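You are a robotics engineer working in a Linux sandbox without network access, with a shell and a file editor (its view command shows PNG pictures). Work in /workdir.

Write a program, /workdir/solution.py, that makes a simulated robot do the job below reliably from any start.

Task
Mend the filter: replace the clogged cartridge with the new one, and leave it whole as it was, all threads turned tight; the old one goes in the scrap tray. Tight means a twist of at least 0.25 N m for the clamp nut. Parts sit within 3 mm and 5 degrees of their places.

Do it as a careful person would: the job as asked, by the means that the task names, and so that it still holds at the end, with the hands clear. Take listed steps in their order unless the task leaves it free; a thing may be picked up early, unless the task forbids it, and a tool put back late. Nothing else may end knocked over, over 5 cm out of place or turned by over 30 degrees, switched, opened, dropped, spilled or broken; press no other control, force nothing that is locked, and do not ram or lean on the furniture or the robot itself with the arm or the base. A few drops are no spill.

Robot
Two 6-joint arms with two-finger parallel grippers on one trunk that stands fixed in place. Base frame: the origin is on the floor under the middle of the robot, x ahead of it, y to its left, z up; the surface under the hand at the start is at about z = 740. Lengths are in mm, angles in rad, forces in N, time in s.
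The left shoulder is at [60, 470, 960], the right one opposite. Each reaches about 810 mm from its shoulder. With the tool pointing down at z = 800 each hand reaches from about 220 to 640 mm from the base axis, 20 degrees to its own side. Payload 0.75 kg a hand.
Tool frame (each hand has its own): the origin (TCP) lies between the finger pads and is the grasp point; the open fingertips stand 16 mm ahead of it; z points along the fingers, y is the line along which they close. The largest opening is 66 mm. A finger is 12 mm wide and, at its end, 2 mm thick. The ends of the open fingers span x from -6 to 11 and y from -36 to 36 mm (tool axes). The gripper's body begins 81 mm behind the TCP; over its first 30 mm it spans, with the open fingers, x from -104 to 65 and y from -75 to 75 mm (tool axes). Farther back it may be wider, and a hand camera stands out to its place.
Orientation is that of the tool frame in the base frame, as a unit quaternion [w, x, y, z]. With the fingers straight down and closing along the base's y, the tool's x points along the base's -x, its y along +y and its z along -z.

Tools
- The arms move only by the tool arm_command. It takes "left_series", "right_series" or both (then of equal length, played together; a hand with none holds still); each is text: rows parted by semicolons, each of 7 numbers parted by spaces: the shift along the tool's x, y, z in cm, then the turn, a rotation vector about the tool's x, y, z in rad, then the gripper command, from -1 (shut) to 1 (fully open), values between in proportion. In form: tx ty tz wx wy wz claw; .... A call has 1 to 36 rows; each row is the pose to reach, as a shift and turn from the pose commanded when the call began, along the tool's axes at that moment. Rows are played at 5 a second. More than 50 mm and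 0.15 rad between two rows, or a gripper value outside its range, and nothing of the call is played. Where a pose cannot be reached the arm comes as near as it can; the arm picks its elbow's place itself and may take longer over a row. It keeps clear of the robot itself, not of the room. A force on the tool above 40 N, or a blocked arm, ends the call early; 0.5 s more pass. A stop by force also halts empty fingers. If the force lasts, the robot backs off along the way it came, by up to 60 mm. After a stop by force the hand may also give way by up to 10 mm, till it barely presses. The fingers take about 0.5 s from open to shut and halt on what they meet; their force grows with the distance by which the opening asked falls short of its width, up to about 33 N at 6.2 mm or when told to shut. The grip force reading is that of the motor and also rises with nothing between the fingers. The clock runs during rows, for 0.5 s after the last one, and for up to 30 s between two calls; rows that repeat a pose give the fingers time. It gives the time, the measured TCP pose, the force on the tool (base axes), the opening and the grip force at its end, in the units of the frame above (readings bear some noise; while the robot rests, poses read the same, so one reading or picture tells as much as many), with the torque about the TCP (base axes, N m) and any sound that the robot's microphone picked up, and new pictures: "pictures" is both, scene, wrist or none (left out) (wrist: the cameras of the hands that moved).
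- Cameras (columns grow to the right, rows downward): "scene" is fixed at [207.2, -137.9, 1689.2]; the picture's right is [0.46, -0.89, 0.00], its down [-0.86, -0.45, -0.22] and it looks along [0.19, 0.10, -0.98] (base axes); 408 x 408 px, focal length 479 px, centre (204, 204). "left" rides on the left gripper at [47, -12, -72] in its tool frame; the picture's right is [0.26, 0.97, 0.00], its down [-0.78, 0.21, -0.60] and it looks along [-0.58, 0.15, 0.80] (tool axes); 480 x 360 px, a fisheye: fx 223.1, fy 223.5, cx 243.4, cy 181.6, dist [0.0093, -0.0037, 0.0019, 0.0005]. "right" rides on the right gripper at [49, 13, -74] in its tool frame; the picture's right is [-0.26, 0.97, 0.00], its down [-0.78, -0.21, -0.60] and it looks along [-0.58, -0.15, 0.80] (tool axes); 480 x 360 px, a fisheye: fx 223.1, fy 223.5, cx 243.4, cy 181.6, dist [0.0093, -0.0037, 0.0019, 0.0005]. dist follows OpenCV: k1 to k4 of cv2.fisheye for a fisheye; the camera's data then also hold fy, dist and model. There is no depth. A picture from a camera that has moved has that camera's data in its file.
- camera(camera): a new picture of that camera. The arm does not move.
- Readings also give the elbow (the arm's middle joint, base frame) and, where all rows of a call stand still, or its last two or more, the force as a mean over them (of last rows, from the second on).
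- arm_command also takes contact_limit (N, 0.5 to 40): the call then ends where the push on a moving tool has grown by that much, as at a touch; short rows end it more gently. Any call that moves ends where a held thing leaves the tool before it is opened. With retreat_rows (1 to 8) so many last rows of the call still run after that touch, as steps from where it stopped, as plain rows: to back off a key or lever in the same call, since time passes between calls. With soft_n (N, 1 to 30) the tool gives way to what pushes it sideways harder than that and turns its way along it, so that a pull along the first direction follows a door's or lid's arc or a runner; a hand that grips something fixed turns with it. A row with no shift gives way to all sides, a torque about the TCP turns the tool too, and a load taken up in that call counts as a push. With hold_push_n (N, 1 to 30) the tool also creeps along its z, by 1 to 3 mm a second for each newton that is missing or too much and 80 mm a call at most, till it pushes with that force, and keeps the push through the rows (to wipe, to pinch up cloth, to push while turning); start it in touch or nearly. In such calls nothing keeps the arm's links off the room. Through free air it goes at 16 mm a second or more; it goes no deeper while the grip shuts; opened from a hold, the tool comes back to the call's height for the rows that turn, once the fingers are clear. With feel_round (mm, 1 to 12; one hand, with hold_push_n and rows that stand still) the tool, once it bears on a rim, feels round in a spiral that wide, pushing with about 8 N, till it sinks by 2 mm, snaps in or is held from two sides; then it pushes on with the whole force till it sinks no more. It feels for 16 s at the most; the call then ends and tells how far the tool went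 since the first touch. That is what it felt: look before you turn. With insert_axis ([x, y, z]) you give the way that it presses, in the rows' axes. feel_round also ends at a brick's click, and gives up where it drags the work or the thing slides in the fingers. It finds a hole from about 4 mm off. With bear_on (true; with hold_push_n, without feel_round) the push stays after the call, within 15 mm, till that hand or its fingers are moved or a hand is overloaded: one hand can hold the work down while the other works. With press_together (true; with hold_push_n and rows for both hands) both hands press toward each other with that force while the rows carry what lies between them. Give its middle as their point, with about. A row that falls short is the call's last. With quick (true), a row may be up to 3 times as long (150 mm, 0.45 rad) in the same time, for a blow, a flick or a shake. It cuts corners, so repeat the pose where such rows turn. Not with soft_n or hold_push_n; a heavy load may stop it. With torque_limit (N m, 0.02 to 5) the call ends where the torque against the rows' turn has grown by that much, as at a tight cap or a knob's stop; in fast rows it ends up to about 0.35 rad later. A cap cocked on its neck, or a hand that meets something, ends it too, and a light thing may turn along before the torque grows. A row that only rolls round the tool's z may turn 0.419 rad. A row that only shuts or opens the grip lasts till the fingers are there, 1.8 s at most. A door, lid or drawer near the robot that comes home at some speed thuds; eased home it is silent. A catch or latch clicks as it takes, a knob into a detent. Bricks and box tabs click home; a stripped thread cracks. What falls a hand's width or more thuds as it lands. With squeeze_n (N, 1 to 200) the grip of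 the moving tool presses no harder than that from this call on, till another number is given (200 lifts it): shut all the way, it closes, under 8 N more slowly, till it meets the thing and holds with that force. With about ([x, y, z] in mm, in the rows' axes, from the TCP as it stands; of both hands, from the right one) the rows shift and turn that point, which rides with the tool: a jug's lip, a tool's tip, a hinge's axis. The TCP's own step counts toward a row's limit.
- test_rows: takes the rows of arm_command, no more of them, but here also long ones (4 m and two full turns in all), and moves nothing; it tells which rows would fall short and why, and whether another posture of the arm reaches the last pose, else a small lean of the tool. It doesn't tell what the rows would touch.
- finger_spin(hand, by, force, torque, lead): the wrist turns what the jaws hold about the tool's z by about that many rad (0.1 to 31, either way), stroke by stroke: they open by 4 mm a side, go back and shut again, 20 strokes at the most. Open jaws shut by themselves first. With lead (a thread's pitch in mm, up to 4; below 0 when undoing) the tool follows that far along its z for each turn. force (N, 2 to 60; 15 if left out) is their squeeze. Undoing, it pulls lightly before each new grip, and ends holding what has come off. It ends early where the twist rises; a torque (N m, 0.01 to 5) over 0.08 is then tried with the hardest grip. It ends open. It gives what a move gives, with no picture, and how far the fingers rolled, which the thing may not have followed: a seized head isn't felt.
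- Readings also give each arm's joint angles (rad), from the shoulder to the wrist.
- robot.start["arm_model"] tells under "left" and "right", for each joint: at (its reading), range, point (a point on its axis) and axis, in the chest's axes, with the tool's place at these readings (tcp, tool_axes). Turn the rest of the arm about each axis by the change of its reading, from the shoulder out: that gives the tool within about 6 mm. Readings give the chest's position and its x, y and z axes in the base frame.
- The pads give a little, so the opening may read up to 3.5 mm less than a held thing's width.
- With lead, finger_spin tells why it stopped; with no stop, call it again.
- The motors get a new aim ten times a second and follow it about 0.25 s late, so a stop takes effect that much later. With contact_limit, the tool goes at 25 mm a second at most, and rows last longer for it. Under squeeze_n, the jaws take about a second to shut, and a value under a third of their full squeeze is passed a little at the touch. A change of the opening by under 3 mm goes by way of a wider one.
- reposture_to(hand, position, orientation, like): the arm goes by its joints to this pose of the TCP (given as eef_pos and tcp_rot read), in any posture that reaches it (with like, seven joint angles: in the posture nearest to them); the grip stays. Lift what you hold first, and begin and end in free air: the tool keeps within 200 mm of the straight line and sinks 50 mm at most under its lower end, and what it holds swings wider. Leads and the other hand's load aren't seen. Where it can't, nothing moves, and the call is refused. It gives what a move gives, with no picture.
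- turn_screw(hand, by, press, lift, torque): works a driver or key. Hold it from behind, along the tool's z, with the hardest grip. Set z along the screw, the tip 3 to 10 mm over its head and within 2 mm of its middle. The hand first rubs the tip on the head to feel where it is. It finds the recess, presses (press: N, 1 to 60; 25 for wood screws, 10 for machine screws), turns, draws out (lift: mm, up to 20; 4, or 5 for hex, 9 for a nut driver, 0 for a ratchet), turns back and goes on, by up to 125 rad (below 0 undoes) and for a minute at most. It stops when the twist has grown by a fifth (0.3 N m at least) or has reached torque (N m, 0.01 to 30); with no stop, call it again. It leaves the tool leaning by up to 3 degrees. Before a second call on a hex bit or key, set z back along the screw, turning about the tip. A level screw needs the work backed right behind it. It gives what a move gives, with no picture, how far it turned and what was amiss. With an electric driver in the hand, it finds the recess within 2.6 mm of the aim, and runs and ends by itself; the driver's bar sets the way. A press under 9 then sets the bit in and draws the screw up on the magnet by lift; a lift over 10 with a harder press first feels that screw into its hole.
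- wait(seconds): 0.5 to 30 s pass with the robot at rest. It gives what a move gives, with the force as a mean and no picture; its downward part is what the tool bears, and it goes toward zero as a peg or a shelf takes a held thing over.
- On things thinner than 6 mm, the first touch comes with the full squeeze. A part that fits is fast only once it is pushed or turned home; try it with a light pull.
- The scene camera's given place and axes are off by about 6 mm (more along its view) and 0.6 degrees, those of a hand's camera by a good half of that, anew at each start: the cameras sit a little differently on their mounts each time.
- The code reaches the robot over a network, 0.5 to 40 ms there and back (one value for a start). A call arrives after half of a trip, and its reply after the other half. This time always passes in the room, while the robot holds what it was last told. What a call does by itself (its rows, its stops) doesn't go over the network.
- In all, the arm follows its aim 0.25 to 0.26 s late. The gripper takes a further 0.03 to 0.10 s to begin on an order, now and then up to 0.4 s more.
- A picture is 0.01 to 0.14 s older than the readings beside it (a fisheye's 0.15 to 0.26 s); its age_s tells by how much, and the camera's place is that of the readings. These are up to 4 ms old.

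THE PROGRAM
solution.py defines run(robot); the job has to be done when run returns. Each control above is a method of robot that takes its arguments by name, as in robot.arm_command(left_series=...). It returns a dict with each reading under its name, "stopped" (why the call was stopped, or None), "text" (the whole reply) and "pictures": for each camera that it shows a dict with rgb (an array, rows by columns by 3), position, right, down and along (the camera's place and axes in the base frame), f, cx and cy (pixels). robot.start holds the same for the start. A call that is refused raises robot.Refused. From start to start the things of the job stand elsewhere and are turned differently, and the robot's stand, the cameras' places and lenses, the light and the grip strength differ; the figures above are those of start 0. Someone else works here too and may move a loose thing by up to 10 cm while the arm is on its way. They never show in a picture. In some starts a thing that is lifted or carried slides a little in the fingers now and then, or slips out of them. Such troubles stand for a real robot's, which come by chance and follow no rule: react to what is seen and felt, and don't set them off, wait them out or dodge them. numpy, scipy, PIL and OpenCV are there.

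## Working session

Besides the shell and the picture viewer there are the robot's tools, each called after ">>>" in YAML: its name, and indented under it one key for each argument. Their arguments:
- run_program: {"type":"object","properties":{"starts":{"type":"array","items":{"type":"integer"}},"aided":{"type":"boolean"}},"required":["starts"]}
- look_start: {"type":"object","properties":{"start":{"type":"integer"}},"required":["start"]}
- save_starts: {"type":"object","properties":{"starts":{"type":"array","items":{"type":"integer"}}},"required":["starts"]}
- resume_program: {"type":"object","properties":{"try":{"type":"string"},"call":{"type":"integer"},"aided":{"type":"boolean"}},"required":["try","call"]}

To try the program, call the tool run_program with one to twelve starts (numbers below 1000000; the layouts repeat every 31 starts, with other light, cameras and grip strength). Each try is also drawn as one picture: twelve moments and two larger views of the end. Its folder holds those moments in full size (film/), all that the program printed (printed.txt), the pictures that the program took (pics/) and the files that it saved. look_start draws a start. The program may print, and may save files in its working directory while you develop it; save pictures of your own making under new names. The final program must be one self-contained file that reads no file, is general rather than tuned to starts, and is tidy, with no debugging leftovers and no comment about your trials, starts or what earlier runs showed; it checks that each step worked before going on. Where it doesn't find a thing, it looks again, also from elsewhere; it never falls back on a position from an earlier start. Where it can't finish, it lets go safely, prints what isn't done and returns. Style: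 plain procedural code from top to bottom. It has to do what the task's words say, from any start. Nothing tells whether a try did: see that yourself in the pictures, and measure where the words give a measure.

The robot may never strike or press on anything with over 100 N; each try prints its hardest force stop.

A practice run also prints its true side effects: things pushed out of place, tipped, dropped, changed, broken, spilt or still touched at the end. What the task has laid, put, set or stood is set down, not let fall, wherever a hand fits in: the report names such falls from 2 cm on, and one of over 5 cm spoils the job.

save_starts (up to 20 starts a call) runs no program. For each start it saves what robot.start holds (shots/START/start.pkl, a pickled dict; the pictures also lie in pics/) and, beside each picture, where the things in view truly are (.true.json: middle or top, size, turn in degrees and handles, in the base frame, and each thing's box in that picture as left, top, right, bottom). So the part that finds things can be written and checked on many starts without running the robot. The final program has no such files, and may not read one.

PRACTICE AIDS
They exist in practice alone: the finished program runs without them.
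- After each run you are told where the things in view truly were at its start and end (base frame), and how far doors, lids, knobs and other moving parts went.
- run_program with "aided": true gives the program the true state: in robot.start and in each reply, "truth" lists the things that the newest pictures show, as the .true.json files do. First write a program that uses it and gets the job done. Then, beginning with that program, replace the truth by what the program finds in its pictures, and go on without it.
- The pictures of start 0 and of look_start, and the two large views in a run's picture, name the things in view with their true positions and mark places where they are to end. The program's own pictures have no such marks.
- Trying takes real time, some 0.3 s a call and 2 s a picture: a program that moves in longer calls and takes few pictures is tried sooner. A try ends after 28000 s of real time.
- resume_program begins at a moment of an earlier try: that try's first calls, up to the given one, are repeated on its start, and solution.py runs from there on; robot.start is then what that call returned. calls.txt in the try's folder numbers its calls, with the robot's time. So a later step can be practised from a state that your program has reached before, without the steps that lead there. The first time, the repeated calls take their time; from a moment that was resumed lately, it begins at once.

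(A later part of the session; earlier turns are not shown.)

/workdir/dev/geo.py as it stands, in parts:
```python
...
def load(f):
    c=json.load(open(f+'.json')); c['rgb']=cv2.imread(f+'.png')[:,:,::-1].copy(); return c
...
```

```bash
cd /workdir; cat dev/ctl.py; echo ------; cat dev/wrap.py; echo ------; cat dev/e3.py; echo -----; cat dev/e5.py; echo ----; cat dev/dbg.py; cat tmp/v.py
```

```text
# ---------------------------------------------------------------- the arms

from types import SimpleNamespace
TABLE = 740.0
JOINTS = [0, 1, 3, 4, 5, 6]
BASE = [box(PLATE, 54.9, 75, 0, 6), box(BLOCK, 37.2, 44.4, 6, 38.7), box(HIDDEN, 12, 78, 10, 34)]
NUT = [can(RED, 18.9, 13.2, 27.95), can(RED_TOP, 18.9, 27.95, 28), can(RED, 10, 0, 13.2)]
DOME = [can(GLASS, 29, 0, 76)]


def act(rig, control, **arguments):
    """Calls a control of the robot and keeps its readings."""
    rig.reading = getattr(rig.robot, control)(**arguments)
    return rig.reading


def read_pose(rig, hand="left"):
    w, x, y, z = rig.reading[hand + "_tcp_rot"]
    return frame(rig.reading[hand + "_eef_pos"], Rotation.from_quat([x, y, z, w]).as_matrix())


def difference(pose, other):
    """Shift and turn, in base axes, that lead from other to pose."""
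    return np.r_[pose[:3, 3] - other[:3, 3], rotvec(pose @ inverse(other))]


def displaced(pose, by):
    return frame(pose[:3, 3] + by[:3], cv2.Rodrigues(np.array(by[3:], float))[0] @ pose[:3, :3])


def arm_at(rig, joints, hand="left"):
    """The tool's pose at these joint angles, and how it moves with each joint."""
    model = rig.robot.start["arm_model"][hand]
    chain = frame(rig.reading["chest position"], np.array(rig.reading["chest axes"]).T)
    hinges = []
    for i, angle in zip(JOINTS, joints):
        point, axis = np.array(model["point"][i]), unit(model["axis"][i])
        hinges.append((carry(chain, point), chain[:3, :3] @ axis))
        chain = chain @ frame(point, axis * (angle - model["at"][i])) @ frame(-point)
    tool = chain @ frame(model["tcp"], np.array(model["tool_axes"]).T)
    return tool, np.array([[*np.cross(axis, tool[:3, 3] - point), *axis] for point, axis in hinges]).T


def read_joints(rig, hand="left"):
    return np.array(rig.reading[hand + "_joint angles"])[JOINTS]


def joints_for(rig, pose, hand="left"):
    joints = read_joints(rig, hand)
    scale = np.array([1, 1, 1, 200, 200, 200.0])
    for _ in range(25):
        tool, slope = arm_at(rig, joints, hand)
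        slope = slope * scale[:, None]
        step = np.linalg.solve(slope.T @ slope + 200 * np.eye(6), slope.T @ (difference(pose, tool) * scale))
        joints = joints + step / max(1, np.abs(step).max() / 0.3)
        if np.abs(step).max() < 1e-3:
            break
    return joints


def error_kinship(a, b):
    """Covariance of the readings' errors at two postures, each (joints, slope)."""
    offsets = np.radians([1.5, 1.0, 1.0, 3.5, 2.5, 2.5]) ** 2
    near = np.exp(-0.5 * np.sum(((a[0] - b[0]) / [0.6, 0.4, 0.5, 1.0, 0.8, 4.0]) ** 2))
    return ((a[1] * offsets) @ b[1].T + np.diag([100, 100, 16, 0, 0, 0])
            + near * np.diag([2, 2, 2, 0.01, 0.01, 0.01]) ** 2)


def learn_error(rig, true_pose, doubt=1.0, hand="left"):
    """Adds a sighting of the tool's true pose to what is known of the readings' errors."""
    joints = read_joints(rig, hand)
    seen = rig.sightings[hand]
    seen.append(((joints, arm_at(rig, joints, hand)[1]), difference(true_pose, read_pose(rig, hand)),
                 doubt * np.array([0.3, 0.3, 0.5, 0.003, 0.003, 0.003])))
    kin = np.block([[error_kinship(a[0], b[0]) for b in seen] for a in seen])
    noise = np.diag(np.concatenate([s[2] for s in seen]) ** 2)
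    rig.weights[hand] = np.linalg.solve(kin + noise, np.concatenate([s[1] for s in seen]))


def reading_error(rig, joints, hand="left"):
    if not rig.sightings[hand]:
        return np.zeros(6)
    here = joints, arm_at(rig, joints, hand)[1]
    return np.hstack([error_kinship(here, s[0]) for s in rig.sightings[hand]]) @ rig.weights[hand]


def tool_pose(rig, hand="left"):
    """Where the tool truly is."""
    return displaced(read_pose(rig, hand), reading_error(rig, read_joints(rig, hand), hand))


def as_read(rig, pose, hand="left"):
    """The reading at which the tool truly has this pose."""
    goal = pose
    for _ in range(2):
        goal = displaced(pose, -reading_error(rig, joints_for(rig, goal, hand), hand))
    return goal


def push(rig, by, hand="left", pace=30.0, rest=1, **options):
    """Moves the hand's command by a shift and turn in base axes, pace mm to a row."""
    axes = read_pose(rig, hand)[:3, :3]
    shift, turn = axes.T @ by[:3], axes.T @ by[3:]
    count = int(np.clip(np.ceil(max(np.linalg.norm(shift) / pace, np.linalg.norm(turn) / 0.12)), 1, 36 - rest))
    rows = [" ".join(f"{v:.5f}" for v in (*(shift * part / 10), *(turn * part), rig.claw[hand]))
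            for part in np.minimum(np.arange(1, count + rest + 1) / count, 1)]
    return act(rig, "arm_command", **{hand + "_series": ";".join(rows)}, **options)


def move(rig, pose, hand="left", **options):
    return push(rig, difference(as_read(rig, pose, hand), read_pose(rig, hand)), hand, **options)


def settle(rig, pose, within=0.6, height=1.5, point=(0, 0, 0), hand="left", tries=12):
    """Nudges the arm through its friction till the tool's point lies where pose puts it."""
    goal = as_read(rig, pose, hand)
    for n in range(tries):
        now = read_pose(rig, hand)
        turn, miss = difference(goal, now)[3:], carry(goal, point) - carry(now, point)
        if np.hypot(*miss[:2]) < within and abs(miss[2]) < height and np.linalg.norm(turn) < 0.01 + 0.005 * within:
            print("  settled", n, miss, np.degrees(turn))
            return True
        turn *= 0.6
        push(rig, np.r_[0.8 * miss - np.cross(turn, now[:3, :3] @ point), turn], hand, pace=8, rest=0)
    print("  not settled", miss, np.degrees(turn))
    return False


def set_fingers(rig, opening, hand="left", **options):
    rig.claw[hand] = float(np.clip(opening / 33 - 1, -1, 1))
    return push(rig, np.zeros(6), hand, rest=2, **options)[hand + "_opening"]


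def hand_picture(rig, hand="left"):
    act(rig, "wait", seconds=0.5)
    pic = balanced(rig.robot.camera(camera=hand)["pictures"][hand])
    pic["fingers"] = finger_mask(pic, rig.mount[hand], rig.reading[hand + "_opening"])
    pic["pose"] = tool_pose(rig, hand) @ rig.mount[hand]
    return pic


def pointing(place, heading, lean=0.0):
    """A tool pose that points down, its camera looking along heading, leaning out by lean."""
    return frame(place, heading * UP) @ frame(turn=(0, np.pi - lean, 0))


def outward(place, hand="left"):
    return np.arctan2(place[1] - (470 if hand == "left" else -470), place[0] - 60)


def flat(heading):
    return np.array([np.cos(heading), np.sin(heading), 0])


def new_rig(robot):
    return SimpleNamespace(robot=robot, reading=robot.start, claw={"left": 1.0, "right": 1.0},
                           mount={"left": MOUNT}, sightings={"left": [], "right": []}, weights={})


def roll(rig, angle, advance=0.0, step=0.3, **options):
    count = int(np.clip(np.ceil(abs(angle) / step), 1, 35))
    rows = [f"0 0 {advance * part / 10:.5f} 0 0 {angle * part:.5f} {rig.claw['left']:.4f}"
            for part in np.arange(1, count + 1) / count]
    return act(rig, "arm_command", left_series=";".join(rows), **options)
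------

import pickle as _pk, traceback as _tb, sys as _sys
np.set_printoptions(precision=2, suppress=True, linewidth=170)
class _Spy:
    def __init__(s,r): s._r=r; s.start=r.start; s.Refused=r.Refused; s.log=[('start','',{},r.start)]
    def __getattr__(s,n):
        f=getattr(s._r,n)
        def g(**kw):
            r=f(**kw)
            s.log.append((n,'/'.join(x.name for x in _tb.extract_stack()[:-1] if 'solution' in x.filename and x.name not in('run','act','_main')),kw,r))
            ex=[l for l in r['text'].split('\n') if not l.startswith(('left_','right_','chest','clock','taken')) and 'allow a turn' not in l]
            if ex or r['stopped']: print('   #%d'%(len(s.log)-1),n,r['stopped'],ex)
            return r
        return g
def TR(rig,name):
    for n,t,kw,r in rig.robot.log[::-1]:
        for t in r.get('truth') or []:
            if t['name']==name: return t
def SHOW(rig,tag,*names):
    r=rig.reading;T=tool_pose(rig)
    print('#%d'%(len(rig.robot.log)-1),tag,'t',r['clock'],'p',T[:3,3],'tilt',np.degrees(T[:2,2]),'F',r['left_ft_force'],'T',r['left_torque'],'op',r['left_opening'],r['left_grasp_force'],*[(lambda t:t and (t['centre'],t['yaw'],t['tilt']))(TR(rig,n)) for n in names])
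_main=run
def run(robot):
    spy=_Spy(robot);out=_sys.stdout
    try:
        with open('out.txt','w') as f:
            _sys.stdout=f
            _main(spy)
    finally:
        _sys.stdout=out
        for n,t,kw,r in spy.log:
            for p in (r.get('pictures') or {}).values():
                if 'rgb' in p: p['png']=cv2.imencode('.png',p.pop('rgb'))[1]
        _pk.dump(spy.log,open('log.pkl','wb'))
        print(''.join(open('out.txt').readlines()[-1:])[:300])
------

def sight(rig, F, first=False):
    pic = hand_picture(rig)
    guess = inverse(pic["pose"]) @ F
    st = guess
    if first:
        col=pic['colour'];red=((col[...,0]-col[...,1])>60)&(col[...,1]-col[...,2]<18)
        n,lab,s,cen=cv2.connectedComponentsWithStats(red.astype(np.uint8));k=1+s[1:,4].argmax()
        a=unit(carry(guess,[0,0,136]));b=rays(pic,cen[k]);st=frame(turn=np.cross(a,b))@guess
    shapes = BASE + [can(RED, 18.9, 129.2, 143.95), can(RED_TOP, 18.9, 143.95, 144)]
    pose, sh = fit_body(pic, guess, shapes, [15,15,15,.1,.1,.1], [0,0,140], others=[(st,[can(GLASS,29.5,40,116)])], reaches=(20,12,6,3), start=st)
    T = F @ inverse(pose) @ inverse(rig.mount["left"])
    print("sight", sh, difference(T, tool_pose(rig))*[1,1,1,57,57,57])
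    learn_error(rig, T)

def run(robot):
    rig = new_rig(robot)
    c = np.array(TR(rig, "clamp nut")["centre"]); c[2] = 740; F = frame(c)
    h = outward(c); u = flat(h)
    move(rig, pointing([250, -330, 1050], 0), "right")
    move(rig, pointing(c + [-110, 200, 210], h, -0.25))
    rig.mount["left"], sh = fit_mount(hand_picture(rig), MOUNT, rig.reading["left_opening"]); print(rig.mount["left"][:3, 3], sh)
    move(rig, pointing(c - 50 * u + 200 * UP, h)); sight(rig, F, True)
    move(rig, pointing(c - 70 * u + 165 * UP, h)); sight(rig, F)
    move(rig, pointing(c + 180 * UP, h)); settle(rig, pointing(c + 175 * UP, h), 1); sight(rig, F)
    P = pointing(c + 142 * UP, h)
    move(rig, P, pace=10); settle(rig, P); sight(rig, F); settle(rig, P)
    set_fingers(rig, 52)
    for k in range(9):
        roll(rig, rig.reading["left_joint angles"][6] + 2.2, step=0.4)
        T = tool_pose(rig); hh = np.arctan2(-T[1, 0], -T[0, 0])
        z = TR(rig, "clamp nut")["centre"][2] + 12
        settle(rig, pointing([c[0], c[1], z], hh), 0.8)
        set_fingers(rig, 0); SHOW(rig, "grip")
        roll(rig, -4.4); SHOW(rig, "spun")
        set_fingers(rig, 52)
        hand_picture(rig); SHOW(rig, "open", "clamp nut")
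-----

def sight(rig, F, extra=(), others=(), reaches=(12,6,3)):
    pic = hand_picture(rig)
    guess = inverse(pic["pose"]) @ F
    pose, sh = fit_body(pic, guess, BASE + list(extra), [5,5,5,.02,.02,.02], [0,0,140], others=[(guess,list(others))], reaches=reaches)
    T = F @ inverse(pose) @ inverse(rig.mount["left"])
    print("sight %.2f" % sh, difference(T, tool_pose(rig))*[1,1,1,57,57,57])
    learn_error(rig, T, 2)

def run(robot):
    rig = new_rig(robot); rig.claw["left"] = -1
    c = np.array([415., 60, 740]); F = frame(c); h = outward(c); u = flat(h)
    rig.mount["left"] = frame([42.21, -13.57, -69.75], MOUNT[:3, :3])
    learn_error(rig, displaced(read_pose(rig), np.r_[2.0, 2.2, -0.3, np.radians([2.7, -1.6, -1.4])]), 6)
    push(rig, np.r_[0, 0, 25, 0, 0, 0], contact_limit=15); hand_picture(rig); SHOW(rig, "lift", "clamp nut")
    if tool_pose(rig)[2, 3] < 897: return
    def go(p, z, **k):
        P = pointing([p[0], p[1], 740 + z], outward(p)); move(rig, P, **k); return P
    def pic(t, n): hand_picture(rig); SHOW(rig, t, n)
    go(c, 185); pic("up", "clamp nut")
    settle(rig, go(c + 35 * u, 165), 1.5); pic("beyond", "clamp nut")
    A = np.array([300., 190, 740]); B = np.array([290., 70, 740])
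    go(A, 185); settle(rig, go(A, 50), 2, 4); pic("low", "clamp nut")
    go(A, 15, contact_limit=4, pace=4); pic("down", "clamp nut")
    set_fingers(rig, 66); pic("open", "clamp nut"); go(A, 70); pic("up", "clamp nut"); go(A, 190); pic("up", "clamp nut")
    D = [can(GLASS, 29.5, 40, 116)]
    go(c - 50 * u, 170); sight(rig, F, others=D)
    settle(rig, go(c, 150), 1); sight(rig, F, others=D)
    settle(rig, go(c, 112, pace=8), 1); sight(rig, F, others=D)
    set_fingers(rig, 0); pic("grip", "filter dome")
    for z in (135, 160, 190, 215): go(c, z, pace=6); pic("lift", "filter dome")
    robot.camera(camera="scene")
    go(B, 215); settle(rig, go(B, 95), 2, 4); pic("low", "filter dome")
    go(B, 60, contact_limit=4, pace=4); pic("down", "filter dome")
    set_fingers(rig, 66); pic("open", "filter dome"); go(B, 115, pace=8); pic("up", "filter dome"); go(B, 190); pic("up", "filter dome")
    D = [can(SOOT, 19, 48, 108), can(HIDDEN, 26, 40, 48)]
    go(c - 50 * u, 170); sight(rig, F, others=D)
    settle(rig, go(c, 150), 1); sight(rig, F, others=D)
    settle(rig, go(c, 104, pace=8), 1); sight(rig, F, others=D)
    set_fingers(rig, 0); pic("grip", "clogged cartridge")
    for z in (135, 200): go(c, z, pace=6); pic("lift", "clogged cartridge")
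    C = np.array([370., 260, 740])
    go(C, 200); settle(rig, go(C, 80), 2, 4); pic("low", "clogged cartridge")
    go(C, 45, contact_limit=4, pace=4); pic("down", "clogged cartridge")
    set_fingers(rig, 66); go(C, 100, pace=8); pic("up", "clogged cartridge"); go(C, 190); pic("up", "clogged cartridge")
    robot.camera(camera="scene")
    D = [can(HIDDEN, 26, 40, 48), can(HIDDEN, 5, 40, 130)]
    for d, z in [(90, 110), (60, 130), (40, 160), (0, 160), (-25, 160), (0, 195), (0, 120)]:
        go(c - d * u, z); sight(rig, F, others=D)
    go(c, 190)
----
import pickle, numpy as np, cv2, sys
from scipy.spatial.transform import Rotation as Rot
sys.path[:0]=['/workdir/tmp']
from mont import mont
np.set_printoptions(precision=2, suppress=True, linewidth=170)
def log(run):
    L=pickle.load(open(f'/workdir/runs/{run}/log.pkl','rb'))
    for n,t,kw,r in L:
        for p in (r.get('pictures') or {}).values():
            if 'png' in p: p['rgb']=cv2.imdecode(p.pop('png'),1)
    return L
def rd(r,h='left'):
    w,x,y,z=r[h+'_tcp_rot'];T=np.eye(4);T[:3,:3]=Rot.from_quat([x,y,z,w]).as_matrix();T[:3,3]=r[h+'_eef_pos'];return T
def shots(L,cam='left'):
    out=[];last=None
    for i,(n,t,kw,r) in enumerate(L):
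        if 'left_eef_pos' in r: last=r
        if cam in (r.get('pictures') or {}): out.append((i,t,last,r['pictures'][cam],r.get('truth')))
    return out
def draw(pic,k=3,crop=None,im=None):
    if im is None: im=cv2.resize(pic['rgb'][:,:,::-1],None,fx=k,fy=k,interpolation=cv2.INTER_CUBIC)
    if 'fit' in pic:
        P,f,n,c,e=pic['fit']
        for a,b,cc,ee in zip(f,n,c,e):
            m=a+ee*b
            cv2.circle(im,tuple(np.round((m+.5)*k-.5).astype(int)),1,(0,255,0) if abs(ee)<1 and cc>.2 else (0,0,255),-1)
    return im if crop is None else im[crop[1]*k:crop[3]*k,crop[0]*k:crop[2]*k]
import sys; sys.path[:0]=['dev','tmp']
from dbg import *
# usage: v.py run cols scale crop|- idx...
run=sys.argv[1];L=log(run);ims=[]
for a in sys.argv[5:]:
    lo,hi=(map(int,a.split('-')) if '-' in a else (int(a),int(a)))
    for i in range(lo,min(hi+1,len(L))):
        for c,p in (L[i][3].get('pictures') or {}).items():
            im=p['rgb'][:,:,::-1].copy()
            if sys.argv[4]!='-':
                x0,y0,x1,y1=map(int,sys.argv[4].split(','));im=im[y0:y1,x0:x1]
            k=float(sys.argv[3]);im=cv2.resize(im,None,fx=k,fy=k,interpolation=cv2.INTER_CUBIC if k>1 else cv2.INTER_AREA)
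            cv2.putText(im,f'{i}{c[0]}',(3,14),0,.5,(0,255,255),1);ims.append(im)
mont(ims,'tmp/a.png',int(sys.argv[2]),1)
```

```bash
cd /workdir; cat dev/geo.py; cat tmp/mont.py; cat tmp/p.py; ls shots/0 shots/0/pics; cat shots/0/pics/*scene.true.json | head -80; ls runs/007_start3
```

```text
import numpy as np, json, cv2, pickle
from scipy.spatial.transform import Rotation as Rot
from scipy.optimize import least_squares
np.set_printoptions(precision=2, suppress=True, linewidth=160)
def load(f):
    c=json.load(open(f+'.json')); c['rgb']=cv2.imread(f+'.png')[:,:,::-1].copy(); return c
def campose(c): return np.array(c['position'],float),Rot.from_matrix(np.array([c['right'],c['down'],c['along']]).T).as_matrix()
def projc(c,X):
    X=np.atleast_2d(X)
    if c.get('model')=='fisheye':
        r=np.hypot(X[:,0],X[:,1])+1e-9; t=np.arctan2(r,X[:,2]); k=c['dist']
        d=t*(1+k[0]*t**2+k[1]*t**4+k[2]*t**6+k[3]*t**8)/r
        return np.stack([c['cx']+c['f']*d*X[:,0],c['cy']+c['fy']*d*X[:,1]],1)
    return np.stack([c['cx']+c['f']*X[:,0]/X[:,2],c['cy']+c.get('fy',c['f'])*X[:,1]/X[:,2]],1)
def proj(c,P,pr=None):
    p,R=pr or campose(c); return projc(c,(np.atleast_2d(P)-p)@R)
def pose(r,h='left'):
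    w,x,y,z=r[h+'_tcp_rot']
    return np.array(r[h+'_eef_pos'],float),Rot.from_quat([x,y,z,w]).as_matrix()
def fk(m,q,chest=(0,0,960)):
    p=np.array(m['tcp'],float);R=Rot.from_matrix(np.array(m['tool_axes']).T).as_matrix()
    for i in range(6,-1,-1):
        a=np.array(m['axis'][i],float)
        if not a.any(): continue
        Q=Rot.from_rotvec(a/np.linalg.norm(a)*(q[i]-m['at'][i])).as_matrix()
        p=Q@(p-m['point'][i])+m['point'][i];R=Q@R
    return p+chest,R
IDX=[0,1,3,4,5,6]
def ik(m,p,R,q0):
    def f(x):
        q=np.zeros(7);q[IDX]=x;a,B=fk(m,q);return np.r_[a-p,200*Rot.from_matrix(B@R.T).as_rotvec()]
    s=least_squares(f,np.array(q0)[IDX]);q=np.zeros(7);q[IDX]=s.x;return q
def rays(c,uv):
    uv=np.atleast_2d(np.array(uv,float));x=(uv[:,0]-c['cx'])/c['f'];y=(uv[:,1]-c['cy'])/c.get('fy',c['f'])
    if c.get('model')=='fisheye':
        d=np.hypot(x,y)+1e-12;t=d.copy();k=c['dist']
        for _ in range(6): t=d/(1+k[0]*t**2+k[1]*t**4+k[2]*t**6+k[3]*t**8)
        return np.stack([np.sin(t)*x/d,np.sin(t)*y/d,np.cos(t)],1)
    v=np.stack([x,y,np.ones_like(x)],1);return v/np.linalg.norm(v,axis=1)[:,None]
MP=np.array([48.65,-13,-74.4]);MR=Rot.from_rotvec(np.radians([-31.17,-23.98,72.45])).as_matrix()
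import sys,cv2,numpy as np
def mont(files,out,cols=4,scale=1.0):
    ims=[cv2.imread(f) if isinstance(f,str) else f for f in files]
    ims=[cv2.resize(i,None,fx=scale,fy=scale,interpolation=cv2.INTER_CUBIC if scale>1 else cv2.INTER_AREA) for i in ims]
    h=max(i.shape[0] for i in ims);w=max(i.shape[1] for i in ims)
    rows=(len(ims)+cols-1)//cols
    M=np.zeros((rows*h,cols*w,3),np.uint8)
    for k,i in enumerate(ims):
        M[k//cols*h:k//cols*h+i.shape[0],k%cols*w:k%cols*w+i.shape[1]]=i
    cv2.imwrite(out,M)
if __name__=='__main__':
    mont(sys.argv[4:],sys.argv[1],int(sys.argv[2]),float(sys.argv[3]))
import sys; sys.path[:0]=['dev','tmp']
exec(open('dev/vis.py').read()+open('dev/ctl.py').read())
from dbg import *
L6=log('006_start3');L=log('007_start3');rig=new_rig(SimpleNamespace(start=L6[0][3]));F=frame([415,60,740])
S=shots(L6);mount,_=fit_mount(balanced(S[1][3]),MOUNT,66);rig.mount['left']=mount
def prep(s):
    rig.reading=s[2];pic=balanced(s[3]);pic['fingers']=finger_mask(pic,mount,s[2]['left_opening']);pic['pose']=tool_pose(rig)@mount;return pic
rig.reading=S[2][2];learn_error(rig,displaced(read_pose(rig),np.r_[3,2.2,0,np.radians([2.8,-1.5,-1.5])]),10)
for k,s in enumerate(S[2:]):
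    pic=prep(s);g=inverse(pic['pose'])@F
    if k<4:
        pose,sh=fit_body(pic,g,BASE+[can(RED,18.9,129.2,143.95),can(RED_TOP,18.9,143.95,144)],[15,15,15,.1,.1,.1],[0,0,140],others=[(g,[can(GLASS,29.5,40,116)])])
        T=F@inverse(pose)@inverse(mount);print(s[0],sh,difference(T,tool_pose(rig))*[1,1,1,57,57,57]);learn_error(rig,T)
    else:
        pose,sh=fit_body(pic,g@frame([0,0,119]),NUT,[5,5,5,.03,.03,.001],[0,0,28]);N=pic['pose']@pose
        pb,sb=fit_body(pic,g,BASE,[5,5,5,.002,.002,.002],[0,0,140],others=[(pose,NUT),(g,[can(GLASS,29.5,40,116)])])
        print(s[0],'%.2f'%sh,carry(N,[0,0,28]),np.degrees(N[:2,2]),'base',difference(pic['pose']@pb,F)*[1,1,1,57,57,57])
S={s[0]:s for s in shots(L)}
A=[];B=[]
for i,uv in [(55,(214+180.5/5-.5,129+305.5/5-.5)),(13,(232+181.5/5-.5,26+180.5/5-.5)),(139,(196+176.5/5-.5,134+296.5/5-.5)),(151,(214+209.5/5-.5,124+175.5/5-.5))]:
    pic=prep(S[i]);d=pic['pose'][:3,:3]@rays(pic,uv);o=pic['pose'][:3,3];Q=np.eye(3)-np.outer(d,d);A.append(Q);B.append(Q@o)
    print(i,o+d*(865-o[2])/d[2])
print(np.linalg.lstsq(np.vstack(A),np.concatenate(B),rcond=None)[0])
ims=[]
for i,name,sh,H in [(13,'clamp nut',NUT,28),(18,'clamp nut',NUT,28),(27,'clamp nut',NUT,28),(64,'filter dome',DOME,76),(67,'filter dome',DOME,76),(74,'filter dome',DOME,76),(83,'filter dome',DOME,76),(86,'filter dome',DOME,76)]:
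    pic=prep(S[i]);c=np.array([t for t in S[i][4] if t['name']==name][0]['centre'])
    g=inverse(pic['pose'])@frame(c+[2,1,-H/2]);pose,s=fit_body(pic,g,sh,[5,5,5,.05,.05,.001],[0,0,H]);N=pic['pose']@pose
    print(i,name,'%.2f'%s,carry(N,[0,0,H/2])-c,np.degrees(N[:2,2]))
    if H>30: ims.append(draw(pic,2,(140,20,360,240)))
    if i==83:
        for uv in [(240,120),(240,80),(320,80),(170,80)]: print(pic['colour'][uv[1]-3:uv[1]+3,uv[0]-3:uv[0]+3].mean((0,1)))
    if i in (74,86,67):
        col=cv2.GaussianBlur(pic['colour'],(0,0),1);gr=np.log(col[...,1]+1)-.5*np.log((col[...,0]+1)*(col[...,2]+1));ims.append(cv2.resize(cv2.applyColorMap(np.clip(gr*900,0,255).astype(np.uint8),cv2.COLORMAP_VIRIDIS)[20:240,140:360],None,fx=2,fy=2))
mont(ims,'tmp/a.png',4,0.8)
shots/0:
pics
start.pkl

shots/0/pics:
000_left.json
000_left.png
000_left.true.json
000_right.json
000_right.png
000_right.true.json
000_scene.json
000_scene.png
000_scene.true.json
{"time_s": 0.0, "things": [{"name": "new cartridge", "centre": [438.0, 131.0, 770.0], "size": [38.0, 38.0, 60.0], "yaw": -7.0, "tilt": 0, "foot_top_z": [740.0, 800.0], "box": [121, 132, 144, 160]}, {"name": "filter dome", "centre": [415.0, 10.0, 818.0], "size": [58.0, 58.0, 76.0], "yaw": -90.0, "tilt": 0, "foot_top_z": [780.0, 856.0], "box": [163, 159, 195, 196]}, {"name": "clamp nut", "centre": [415.0, 10.0, 870.0], "size": [38.0, 38.0, 28.0], "yaw": -90.0, "tilt": 0, "foot_top_z": [856.0, 884.0], "box": [167, 155, 189, 179]}, {"name": "clogged cartridge", "centre": [415.0, 10.0, 818.0], "size": [38.0, 38.0, 60.0], "yaw": -90.0, "tilt": 0, "foot_top_z": [788.0, 848.0], "box": [168, 171, 190, 190]}, {"name": "scrap", "top": [415.0, -170.0, 744.0], "size": [114.0, 144.0], "yaw": -90.0}, {"name": "scrap tray", "centre": [415.0, -170.0, 757.0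], "size": [120.0, 150.0, 35.0], "yaw": -90.0, "tilt": 0, "foot_top_z": [740.0, 775.0], "box": [230, 181, 306, 273]}, {"name": "blue hose plug", "centre": [290.0, 359.0, 748.0], "size": [15.0, 18.0, 46.0], "yaw": 90.0, "tilt": 90, "foot_top_z": [740.0, 755.0]}, {"name": "green hose plug", "centre": [250.0, 359.0, 748.0], "size": [15.0, 18.0, 46.0], "yaw": 90.0, "tilt": 90, "foot_top_z": [740.0, 755.0]}, {"name": "white hose plug", "centre": [330.0, 359.0, 748.0], "size": [15.0, 18.0, 46.0], "yaw": 90.0, "tilt": 90, "foot_top_z": [740.0, 755.0]}, {"name": "red hose plug", "centre": [370.0, 359.0, 748.0], "size": [15.0, 18.0, 46.0], "yaw": 90.0, "tilt": 90, "foot_top_z": [740.0, 755.0]}, {"name": "yellow hose plug", "centre": [410.0, 359.0, 748.0], "size": [15.0, 18.0, 46.0], "yaw": 90.0, "tilt": 90, "foot_top_z": [740.0, 755.0], "box": [25, 107, 37, 114]}]}calls.txt
film
film.png
log.pkl
out.txt
pics
printed.txt
solution.py
```

View /workdir/tmp/m_scene.png

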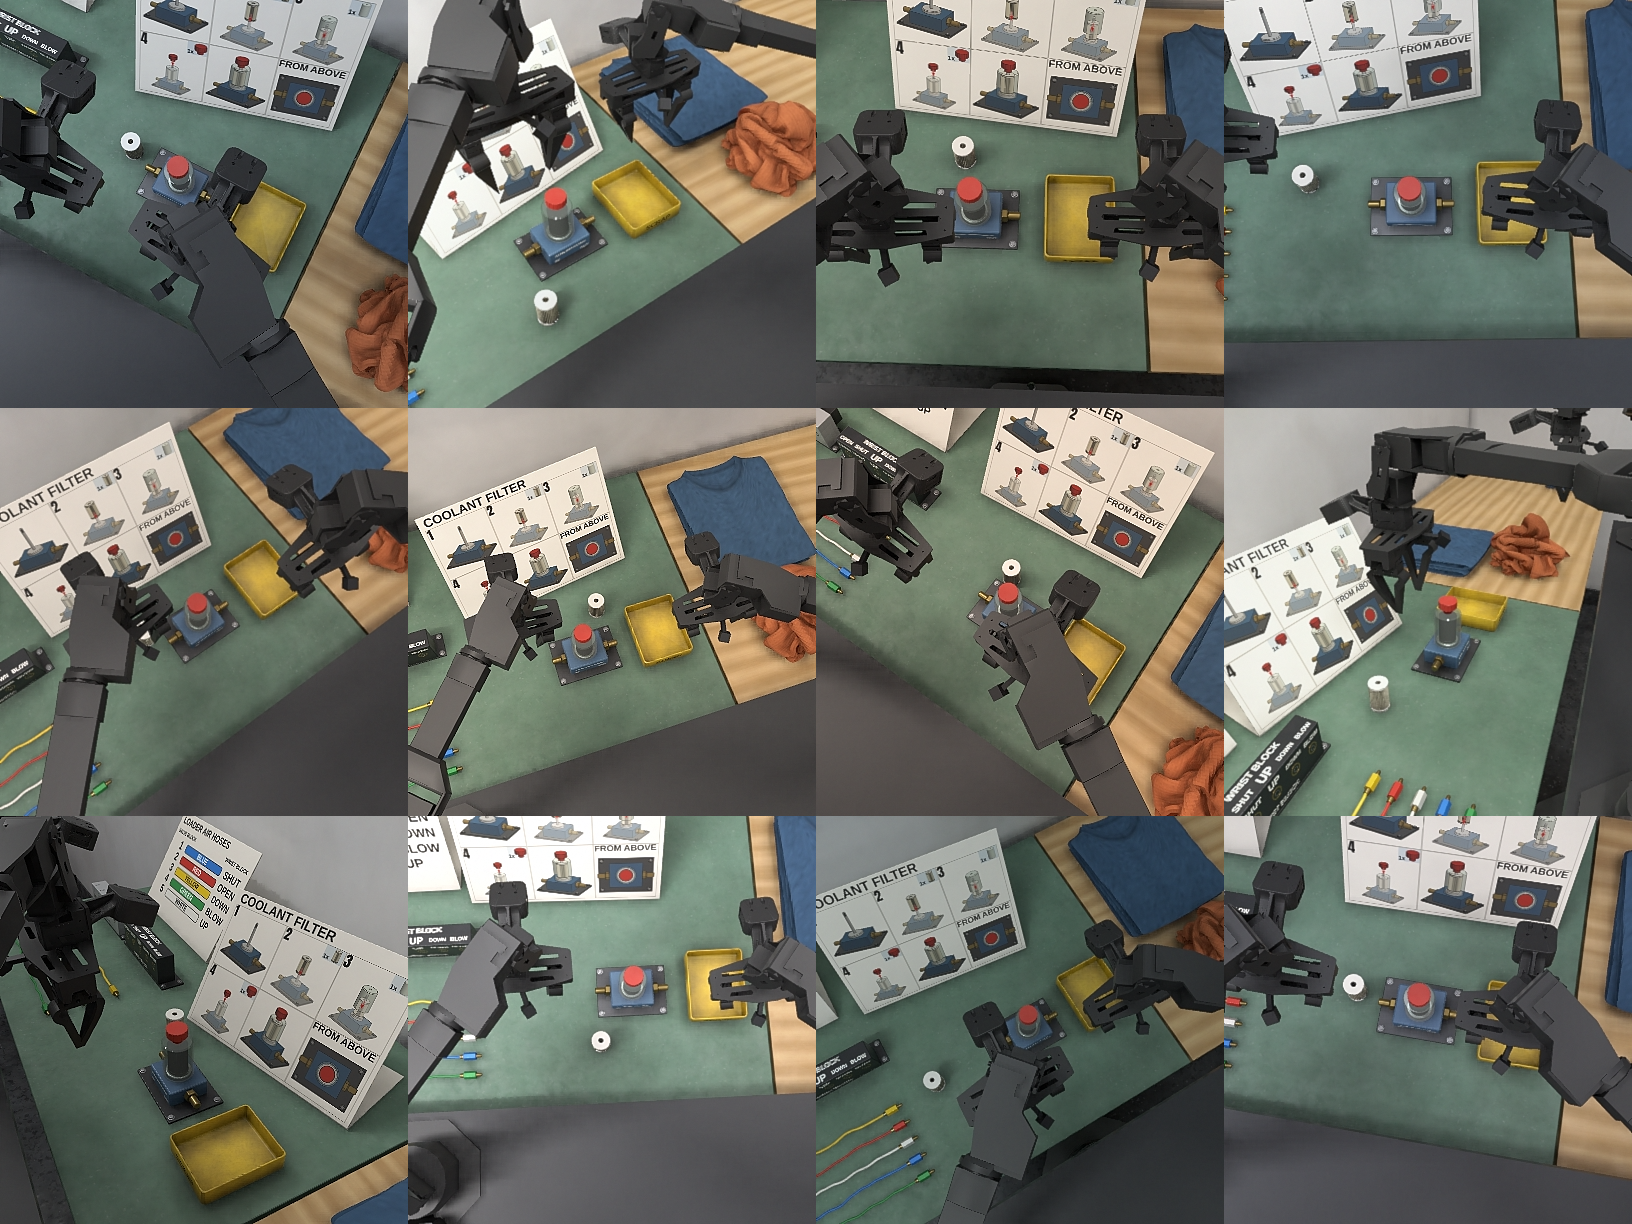

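```bash
cd /workdir; head -5 runs/007_start3/calls.txt | cut -c1-200; tail -5 runs/007_start3/calls.txt | cut -c1-200; cat runs/007_start3/printed.txt | tail -30 | cut -c1-250; grep -v settled runs/006_start3/out.txt | cut -c1-220 | head -50; cat dev/e4.py
```

```text
1 2.6 s arm_command
2 4.9 s arm_command
3 5.9 s wait
4 6.0 s camera
5 7.9 s arm_command
282 291.5 s camera
283 292.9 s arm_command
284 293.9 s wait
285 293.9 s camera
286 295.1 s arm_command
sight 1.00 [-0.64  0.23  0.31 -0.06 -0.27  0.02]

[ 42.21 -13.57 -69.75] 0.9242424242424242
sight 0.9289940828402367 [ 3.03  2.25 -0.07  2.82 -1.52 -1.53]
sight 0.9269406392694064 [-0.49 -0.08 -0.43 -0.22 -0.09  0.17]
sight 0.9705882352941176 [-1.1  -0.43 -0.23 -0.11 -0.15  0.19]
sight 0.9726027397260274 [ 0.23 -0.07  0.04  0.08  0.02  0.05]
#35 grip t 33.5 p [414.53  60.96 881.53] tilt [-0.32  0.23] F [-5.4, 5.4, -2.4] T [0.02, -0.04, 0.05] op 36.7 33.1
#36 spun t 37.1 p [413.92  60.35 882.42] tilt [-0.21  0.24] F [-1.2, 1.2, -1.4] T [0.04, 0.04, -0.09] op 36.8 32.6
#39 open t 39.4 p [414.91  59.73 883.3 ] tilt [0.03 0.13] F [2.0, -1.2, -0.8] T [0.02, 0.07, -0.06] op 51.6 0.0 ([415.0, 60.0, 871.0], 160.0, 0)
#48 grip t 49.2 p [414.46  60.84 882.24] tilt [0.03 0.24] F [4.0, -5.0, 3.3] T [0.28, 0.13, -0.05] op 36.8 33.0
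#49 spun t 52.7 p [414.33  60.74 882.9 ] tilt [ 0.17 -0.05] F [0.4, -1.3, -0.5] T [0.03, -0.12, -0.08] op 36.8 32.6
#52 open t 55.1 p [414.61  60.54 882.9 ] tilt [ 0.09 -0.13] F [2.7, -3.9, 0.0] T [0.0, 0.06, -0.04] op 52.0 0.0 ([415.0, 60.0, 872.0], 51.0, 0)
#66 grip t 68.4 p [414.55  60.74 881.17] tilt [-0.09  0.46] F [0.3, 1.3, -3.1] T [-0.41, -0.1, 0.0] op 35.9 32.4
#67 spun t 71.9 p [413.83  60.64 881.63] tilt [-0.03  0.21] F [7.6, -7.0, 0.9] T [0.15, 0.33, -0.13] op 36.0 32.2
#70 open t 74.3 p [414.34  60.33 885.12] tilt [ 0.19 -0.06] F [5.1, -5.4, -1.7] T [0.01, 0.08, -0.05] op 51.6 0.1 ([415.0, 60.0, 873.0], -58.0, 0)
#79 grip t 83.9 p [415.63  60.95 884.71] tilt [-0.19  0.12] F [-6.6, 7.0, 0.5] T [-0.39, -0.15, -0.05] op 36.6 32.9
#80 spun t 87.4 p [414.4   59.36 885.17] tilt [-0.37  0.1 ] F [1.3, -2.6, 6.7] T [0.07, 0.23, -0.09] op 36.6 33.7
#83 open t 89.8 p [416.21  59.42 884.91] tilt [ 0.19 -0.05] F [1.2, -1.6, 0.6] T [0.03, 0.05, -0.05] op 51.8 0.0 ([415.0, 60.0, 873.0], -168.0, 0)
#87 grip t 95.5 p [414.94  60.76 885.02] tilt [-0.32  0.23] F [-2.5, 5.0, 2.2] T [0.08, -0.02, 0.04] op 36.8 32.8
#88 spun t 99.1 p [414.32  60.07 885.58] tilt [-0.39  0.11] F [-0.9, 2.6, 4.3] T [0.01, 0.04, -0.05] op 36.5 33.0
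#91 open t 101.4 p [414.61  59.96 885.47] tilt [-0.21  0.07] F [-1.9, 1.3, 1.4] T [-0.01, 0.06, -0.08] op 51.6 0.1 ([415.0, 60.0, 874.0], 85.0, 0)
#95 grip t 107.3 p [415.66  60.86 885.54] tilt [-0.09  0.24] F [2.7, -3.0, 3.0] T [0.06, 0.11, -0.03] op 36.1 33.0
#96 spun t 110.9 p [414.13  59.66 886.17] tilt [-0.39  0.11] F [-2.2, 3.3, 1.0] T [0.08, 0.1, -0.06] op 36.1 33.1
#99 open t 113.2 p [415.18  58.54 886.04] tilt [-0.1  -0.26] F [-1.0, 1.1, 0.5] T [0.0, 0.07, -0.06] op 52.2 0.1 ([415.0, 60.0, 875.0], -25.0, 0)
#113 grip t 126.4 p [416.97  61.34 890.05] tilt [0.39 0.03] F [2.9, -2.2, 2.6] T [0.25, 0.08, -0.03] op 36.8 33.0
#114 spun t 130.1 p [413.75  58.34 890.96] tilt [ 0.22 -0.46] F [2.0, -0.7, 1.4] T [0.16, 0.4, -0.1] op 36.6 33.1
#117 open t 132.4 p [414.54  57.83 890.95] tilt [ 0.46 -0.57] F [0.8, -0.7, 0.2] T [0.02, 0.05, -0.1] op 51.5 0.1 ([415.0, 60.0, 876.0], -137.0, 0)
#122 grip t 139.1 p [415.26  61.35 887.7 ] tilt [ 0.15 -0.21] F [-4.1, 4.1, 0.3] T [-0.02, -0.15, -0.05] op 36.8 32.7
#123 spun t 142.6 p [414.13  60.15 888.55] tilt [ 0.05 -0.27] F [-2.7, 2.9, 2.6] T [0.0, -0.02, -0.08] op 36.8 33.3
#126 open t 145.0 p [413.34  61.08 886.18] tilt [-0.37  0.1 ] F [-1.9, 2.6, 0.0] T [0.04, 0.03, -0.05] op 51.5 0.1 ([415.0, 60.0, 877.0], 114.0, 0)
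#133 grip t 153.0 p [415.86  60.95 889.32] tilt [0.04 0.02] F [3.9, -2.7, 8.1] T [0.26, 0.11, -0.05] op 36.3 33.1
#134 spun t 156.7 p [414.26  58.95 889.7 ] tilt [ 0.09 -0.12] F [-0.4, 0.5, 6.8] T [0.02, 0.0, -0.1] op 36.3 32.8
#137 open t 159.0 p [413.76  59.64 888.3 ] tilt [ 0.03 -0.03] F [-0.3, 0.1, 1.3] T [-0.02, -0.03, -0.05] op 52.4 0.2 ([415.0, 60.0, 877.0], 5.0, 0)

def run(robot):
    global MODEL
    print([k for k in robot.start if not k.startswith(('left_','right_'))])
    MODEL=_pk.load(open('/workdir/runs/004_start3/log.pkl','rb'))[0][3]['arm_model']
    rig = new_rig(robot)
    T0=read_pose(rig);J=arm_at(rig,read_joints(rig))[1];h=outward(T0[:3,3]);B=np.array([flat(h),np.cross(UP,flat(h)),UP])
    def sh(t):
        d=difference(read_pose(rig),T0);print(t,rig.reading['clock'],(B@d[:3]).round(1),np.round(np.linalg.solve(J,d)*1000).astype(int),(B@rig.reading['left_ft_force']).round(1))
    for k in range(3): act(rig,'wait',seconds=0.5);sh('wait')
    for k in range(6): push(rig,np.zeros(6),rest=0);sh('zero')
    for k in range(6): push(rig,np.r_[0,0,0.02*(-1)**k,0,0,0],rest=0);sh('tiny')
    for k in range(6): push(rig,np.r_[0,0,0.6*(-1)**k,0,0,0],rest=0);sh('small')
    for j,s,n in [(2,3,8),(2,-3,8),(1,4,7),(1,-4,10),(4,3,5),(4,-3,5)]:
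        for k in range(n): push(rig,J[:,j]*s/1000,rest=0);sh('j%d %d'%(j,s))
    for k in range(3): act(rig,'wait',seconds=3);sh('wait')
```

```bash
cd /workdir; python3 -c "
import pickle,json
for s in range(12):
    t=json.load(open(f'shots/{s}/pics/000_scene.true.json'))['things']
    d={x['name']:x for x in t}
    for c in ('left','right'):
        for x in json.load(open(f'shots/{s}/pics/000_{c}.true.json'))['things']: d.setdefault(x['name'],x)
    S=pickle.load(open(f'shots/{s}/start.pkl','rb'))
    print(s,d['clamp nut']['centre'],d['clamp nut']['yaw'],d.get('new cartridge',{}).get('centre'),d['scrap tray']['centre'],S['left_eef_pos'],S['right_eef_pos'],S['chest position'])
print(S['arm_model']['left']);print(S['arm_model']['right']); print(S['text'])
"
```

```text
0 [415.0, 10.0, 870.0] -90.0 [438.0, 131.0, 770.0] [415.0, -170.0, 757.0] [271.5, 101.8, 1084.4] [268.0, -108.4, 1084.0] [0.1, -0.1, 959.9]
1 [415.0, 110.0, 870.0] -90.0 [294.0, 209.0, 770.0] [415.0, -70.0, 757.0] [286.8, 208.3, 1127.5] [350.2, -31.4, 1029.3] [-0.0, -0.1, 960.0]
2 [465.0, 110.0, 870.0] -90.0 [578.0, 136.0, 770.0] [465.0, -70.0, 757.0] [313.2, 164.5, 1061.2] [333.0, -115.1, 1030.9] [-0.0, -0.0, 960.0]
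3 [415.0, 60.0, 870.0] -90.0 [461.0, 250.0, 770.0] [415.0, -120.0, 757.0] [401.7, 277.9, 1066.2] [336.8, -105.3, 1030.2] [-0.1, -0.1, 960.0]
4 [415.0, 60.0, 870.0] -90.0 [456.0, 169.0, 770.0] [415.0, -120.0, 757.0] [360.1, 212.2, 1031.6] [280.8, -68.2, 1095.0] [-0.1, 0.1, 960.1]
5 [415.0, 110.0, 870.0] -90.0 [516.0, 50.0, 770.0] [415.0, -70.0, 757.0] [343.7, 238.9, 1079.8] [272.6, -93.8, 1095.0] [-0.0, -0.0, 959.9]
6 [415.0, 60.0, 870.0] -90.0 [490.0, 107.0, 770.0] [415.0, -120.0, 757.0] [302.7, 184.1, 1079.2] [276.0, -85.5, 1067.9] [0.1, -0.0, 959.8]
7 [465.0, 110.0, 870.0] -90.0 [531.0, 301.0, 770.0] [465.0, -70.0, 757.0] [447.1, 335.3, 1031.6] [284.8, -46.1, 1086.5] [-0.1, 0.1, 960.0]
8 [465.0, 60.0, 870.0] -90.0 [523.0, 199.0, 770.0] [465.0, -120.0, 757.0] [264.9, 118.2, 1096.7] [277.2, -80.7, 1064.2] [-0.1, 0.1, 959.9]
9 [415.0, 60.0, 870.0] -90.0 [304.0, 130.0, 770.0] [415.0, -120.0, 757.0] [350.7, 227.9, 1081.4] [334.4, -112.1, 1030.8] [-0.1, -0.1, 959.8]
10 [465.0, 60.0, 870.0] -90.0 [463.0, 299.0, 770.0] [465.0, -120.0, 757.0] [309.5, 173.4, 1081.0] [347.8, -54.4, 1030.1] [-0.0, -0.1, 960.0]
11 [415.0, 60.0, 870.0] -90.0 [432.0, 185.0, 770.0] [415.0, -120.0, 757.0] [354.5, 222.5, 1060.7] [344.4, -73.3, 1029.6] [-0.1, -0.1, 960.0]
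{'at': [0.69883, 0.09983, 0.0, 1.44409, 0.00087, 1.61879, 0.69656], 'range': [[-3.05433, 3.05433], [-1.81514, 1.22173], [0.0, 0.0], [0.03491, 3.10669], [-3.05433, 3.05433], [-1.8326, 2.19911], [-3.05433, 3.05433]], 'point': [[60.0, 470.0, -48.0], [60.0, 470.0, 0.0], [60.0, 470.0, 0.0], [128.3, 412.6, 292.6], [281.3, 284.0, 297.9], [357.9, 219.7, 300.6], [356.1, 221.1, 195.9]], 'axis': [[0.0, 0.0, -1.0], [0.6433, 0.7656, 0.0], [0.0, 0.0, 0.0], [0.6433, 0.7656, 0.0], [-0.7653, 0.6431, -0.0268], [0.6433, 0.7656, -0.0008], [0.0168, -0.013, 0.9998]], 'slides': [False, False, False, False, False, False, False], 'tcp': [354.6, 222.3, 100.9], 'tool_axes': [[-0.9999, 0.0015, 0.0161], [0.0017, 0.9999, 0.013], [-0.016, 0.013, -0.9998]]}
{'at': [0.94876, 0.4941, 0.0, 0.96447, -0.00017, 1.70641, 0.94143], 'range': [[-3.05433, 3.05433], [-1.81514, 1.22173], [0.0, 0.0], [0.03491, 3.10669], [-3.05433, 3.05433], [-1.8326, 2.19911], [-3.05433, 3.05433]], 'point': [[60.0, -470.0, -48.1], [60.0, -470.0, 0.0], [60.0, -470.0, 0.0], [173.5, -311.8, 235.9], [289.3, -150.3, 258.3], [347.2, -69.5, 269.5], [345.8, -71.5, 164.8]], 'axis': [[0.0, 0.0, 1.0], [-0.8127, 0.5827, 0.0], [0.0, 0.0, 0.0], [-0.8127, 0.5827, 0.0], [0.5791, 0.8075, 0.112], [-0.8127, 0.5828, -0.0001], [-0.0135, -0.019, -0.9997]], 'slides': [False, False, False, False, False, False, False], 'tcp': [344.5, -73.3, 69.8], 'tool_axes': [[-0.9999, -0.0063, 0.0129], [-0.0065, 0.9998, -0.0189], [-0.0127, -0.019, -0.9997]]}
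clock: 0.0
left_eef_pos: [354.5, 222.5, 1060.7]
left_tcp_rot: [-0.008, 0.001, 1.0, 0.006]
left_ft_force: [1.0, 0.0, -0.2]
left_torque: [-0.01, 0.01, 0.01]
left_opening: 65.8
left_grasp_force: 0.0
left_joint angles: [0.698, 0.099, 0.0, 1.443, 0.0, 1.62, 0.696]
left_elbow: [129.6, 412.6, 1252.9]
right_eef_pos: [344.4, -73.3, 1029.6]
right_tcp_rot: [-0.006, -0.003, 1.0, -0.009]
right_ft_force: [-0.8, 0.8, 0.0]
right_torque: [0.0, 0.01, 0.03]
right_opening: 66.0
right_grasp_force: 0.1
right_joint angles: [0.949, 0.494, 0.0, 0.965, 0.0, 1.707, 0.941]
right_elbow: [170.6, -311.3, 1195.9]
chest position: [-0.1, -0.1, 960.0]
chest axes: [[1.0, 0.0, 0.0], [0.0, 1.0, 0.0], [0.0, 0.0, 1.0]]
```

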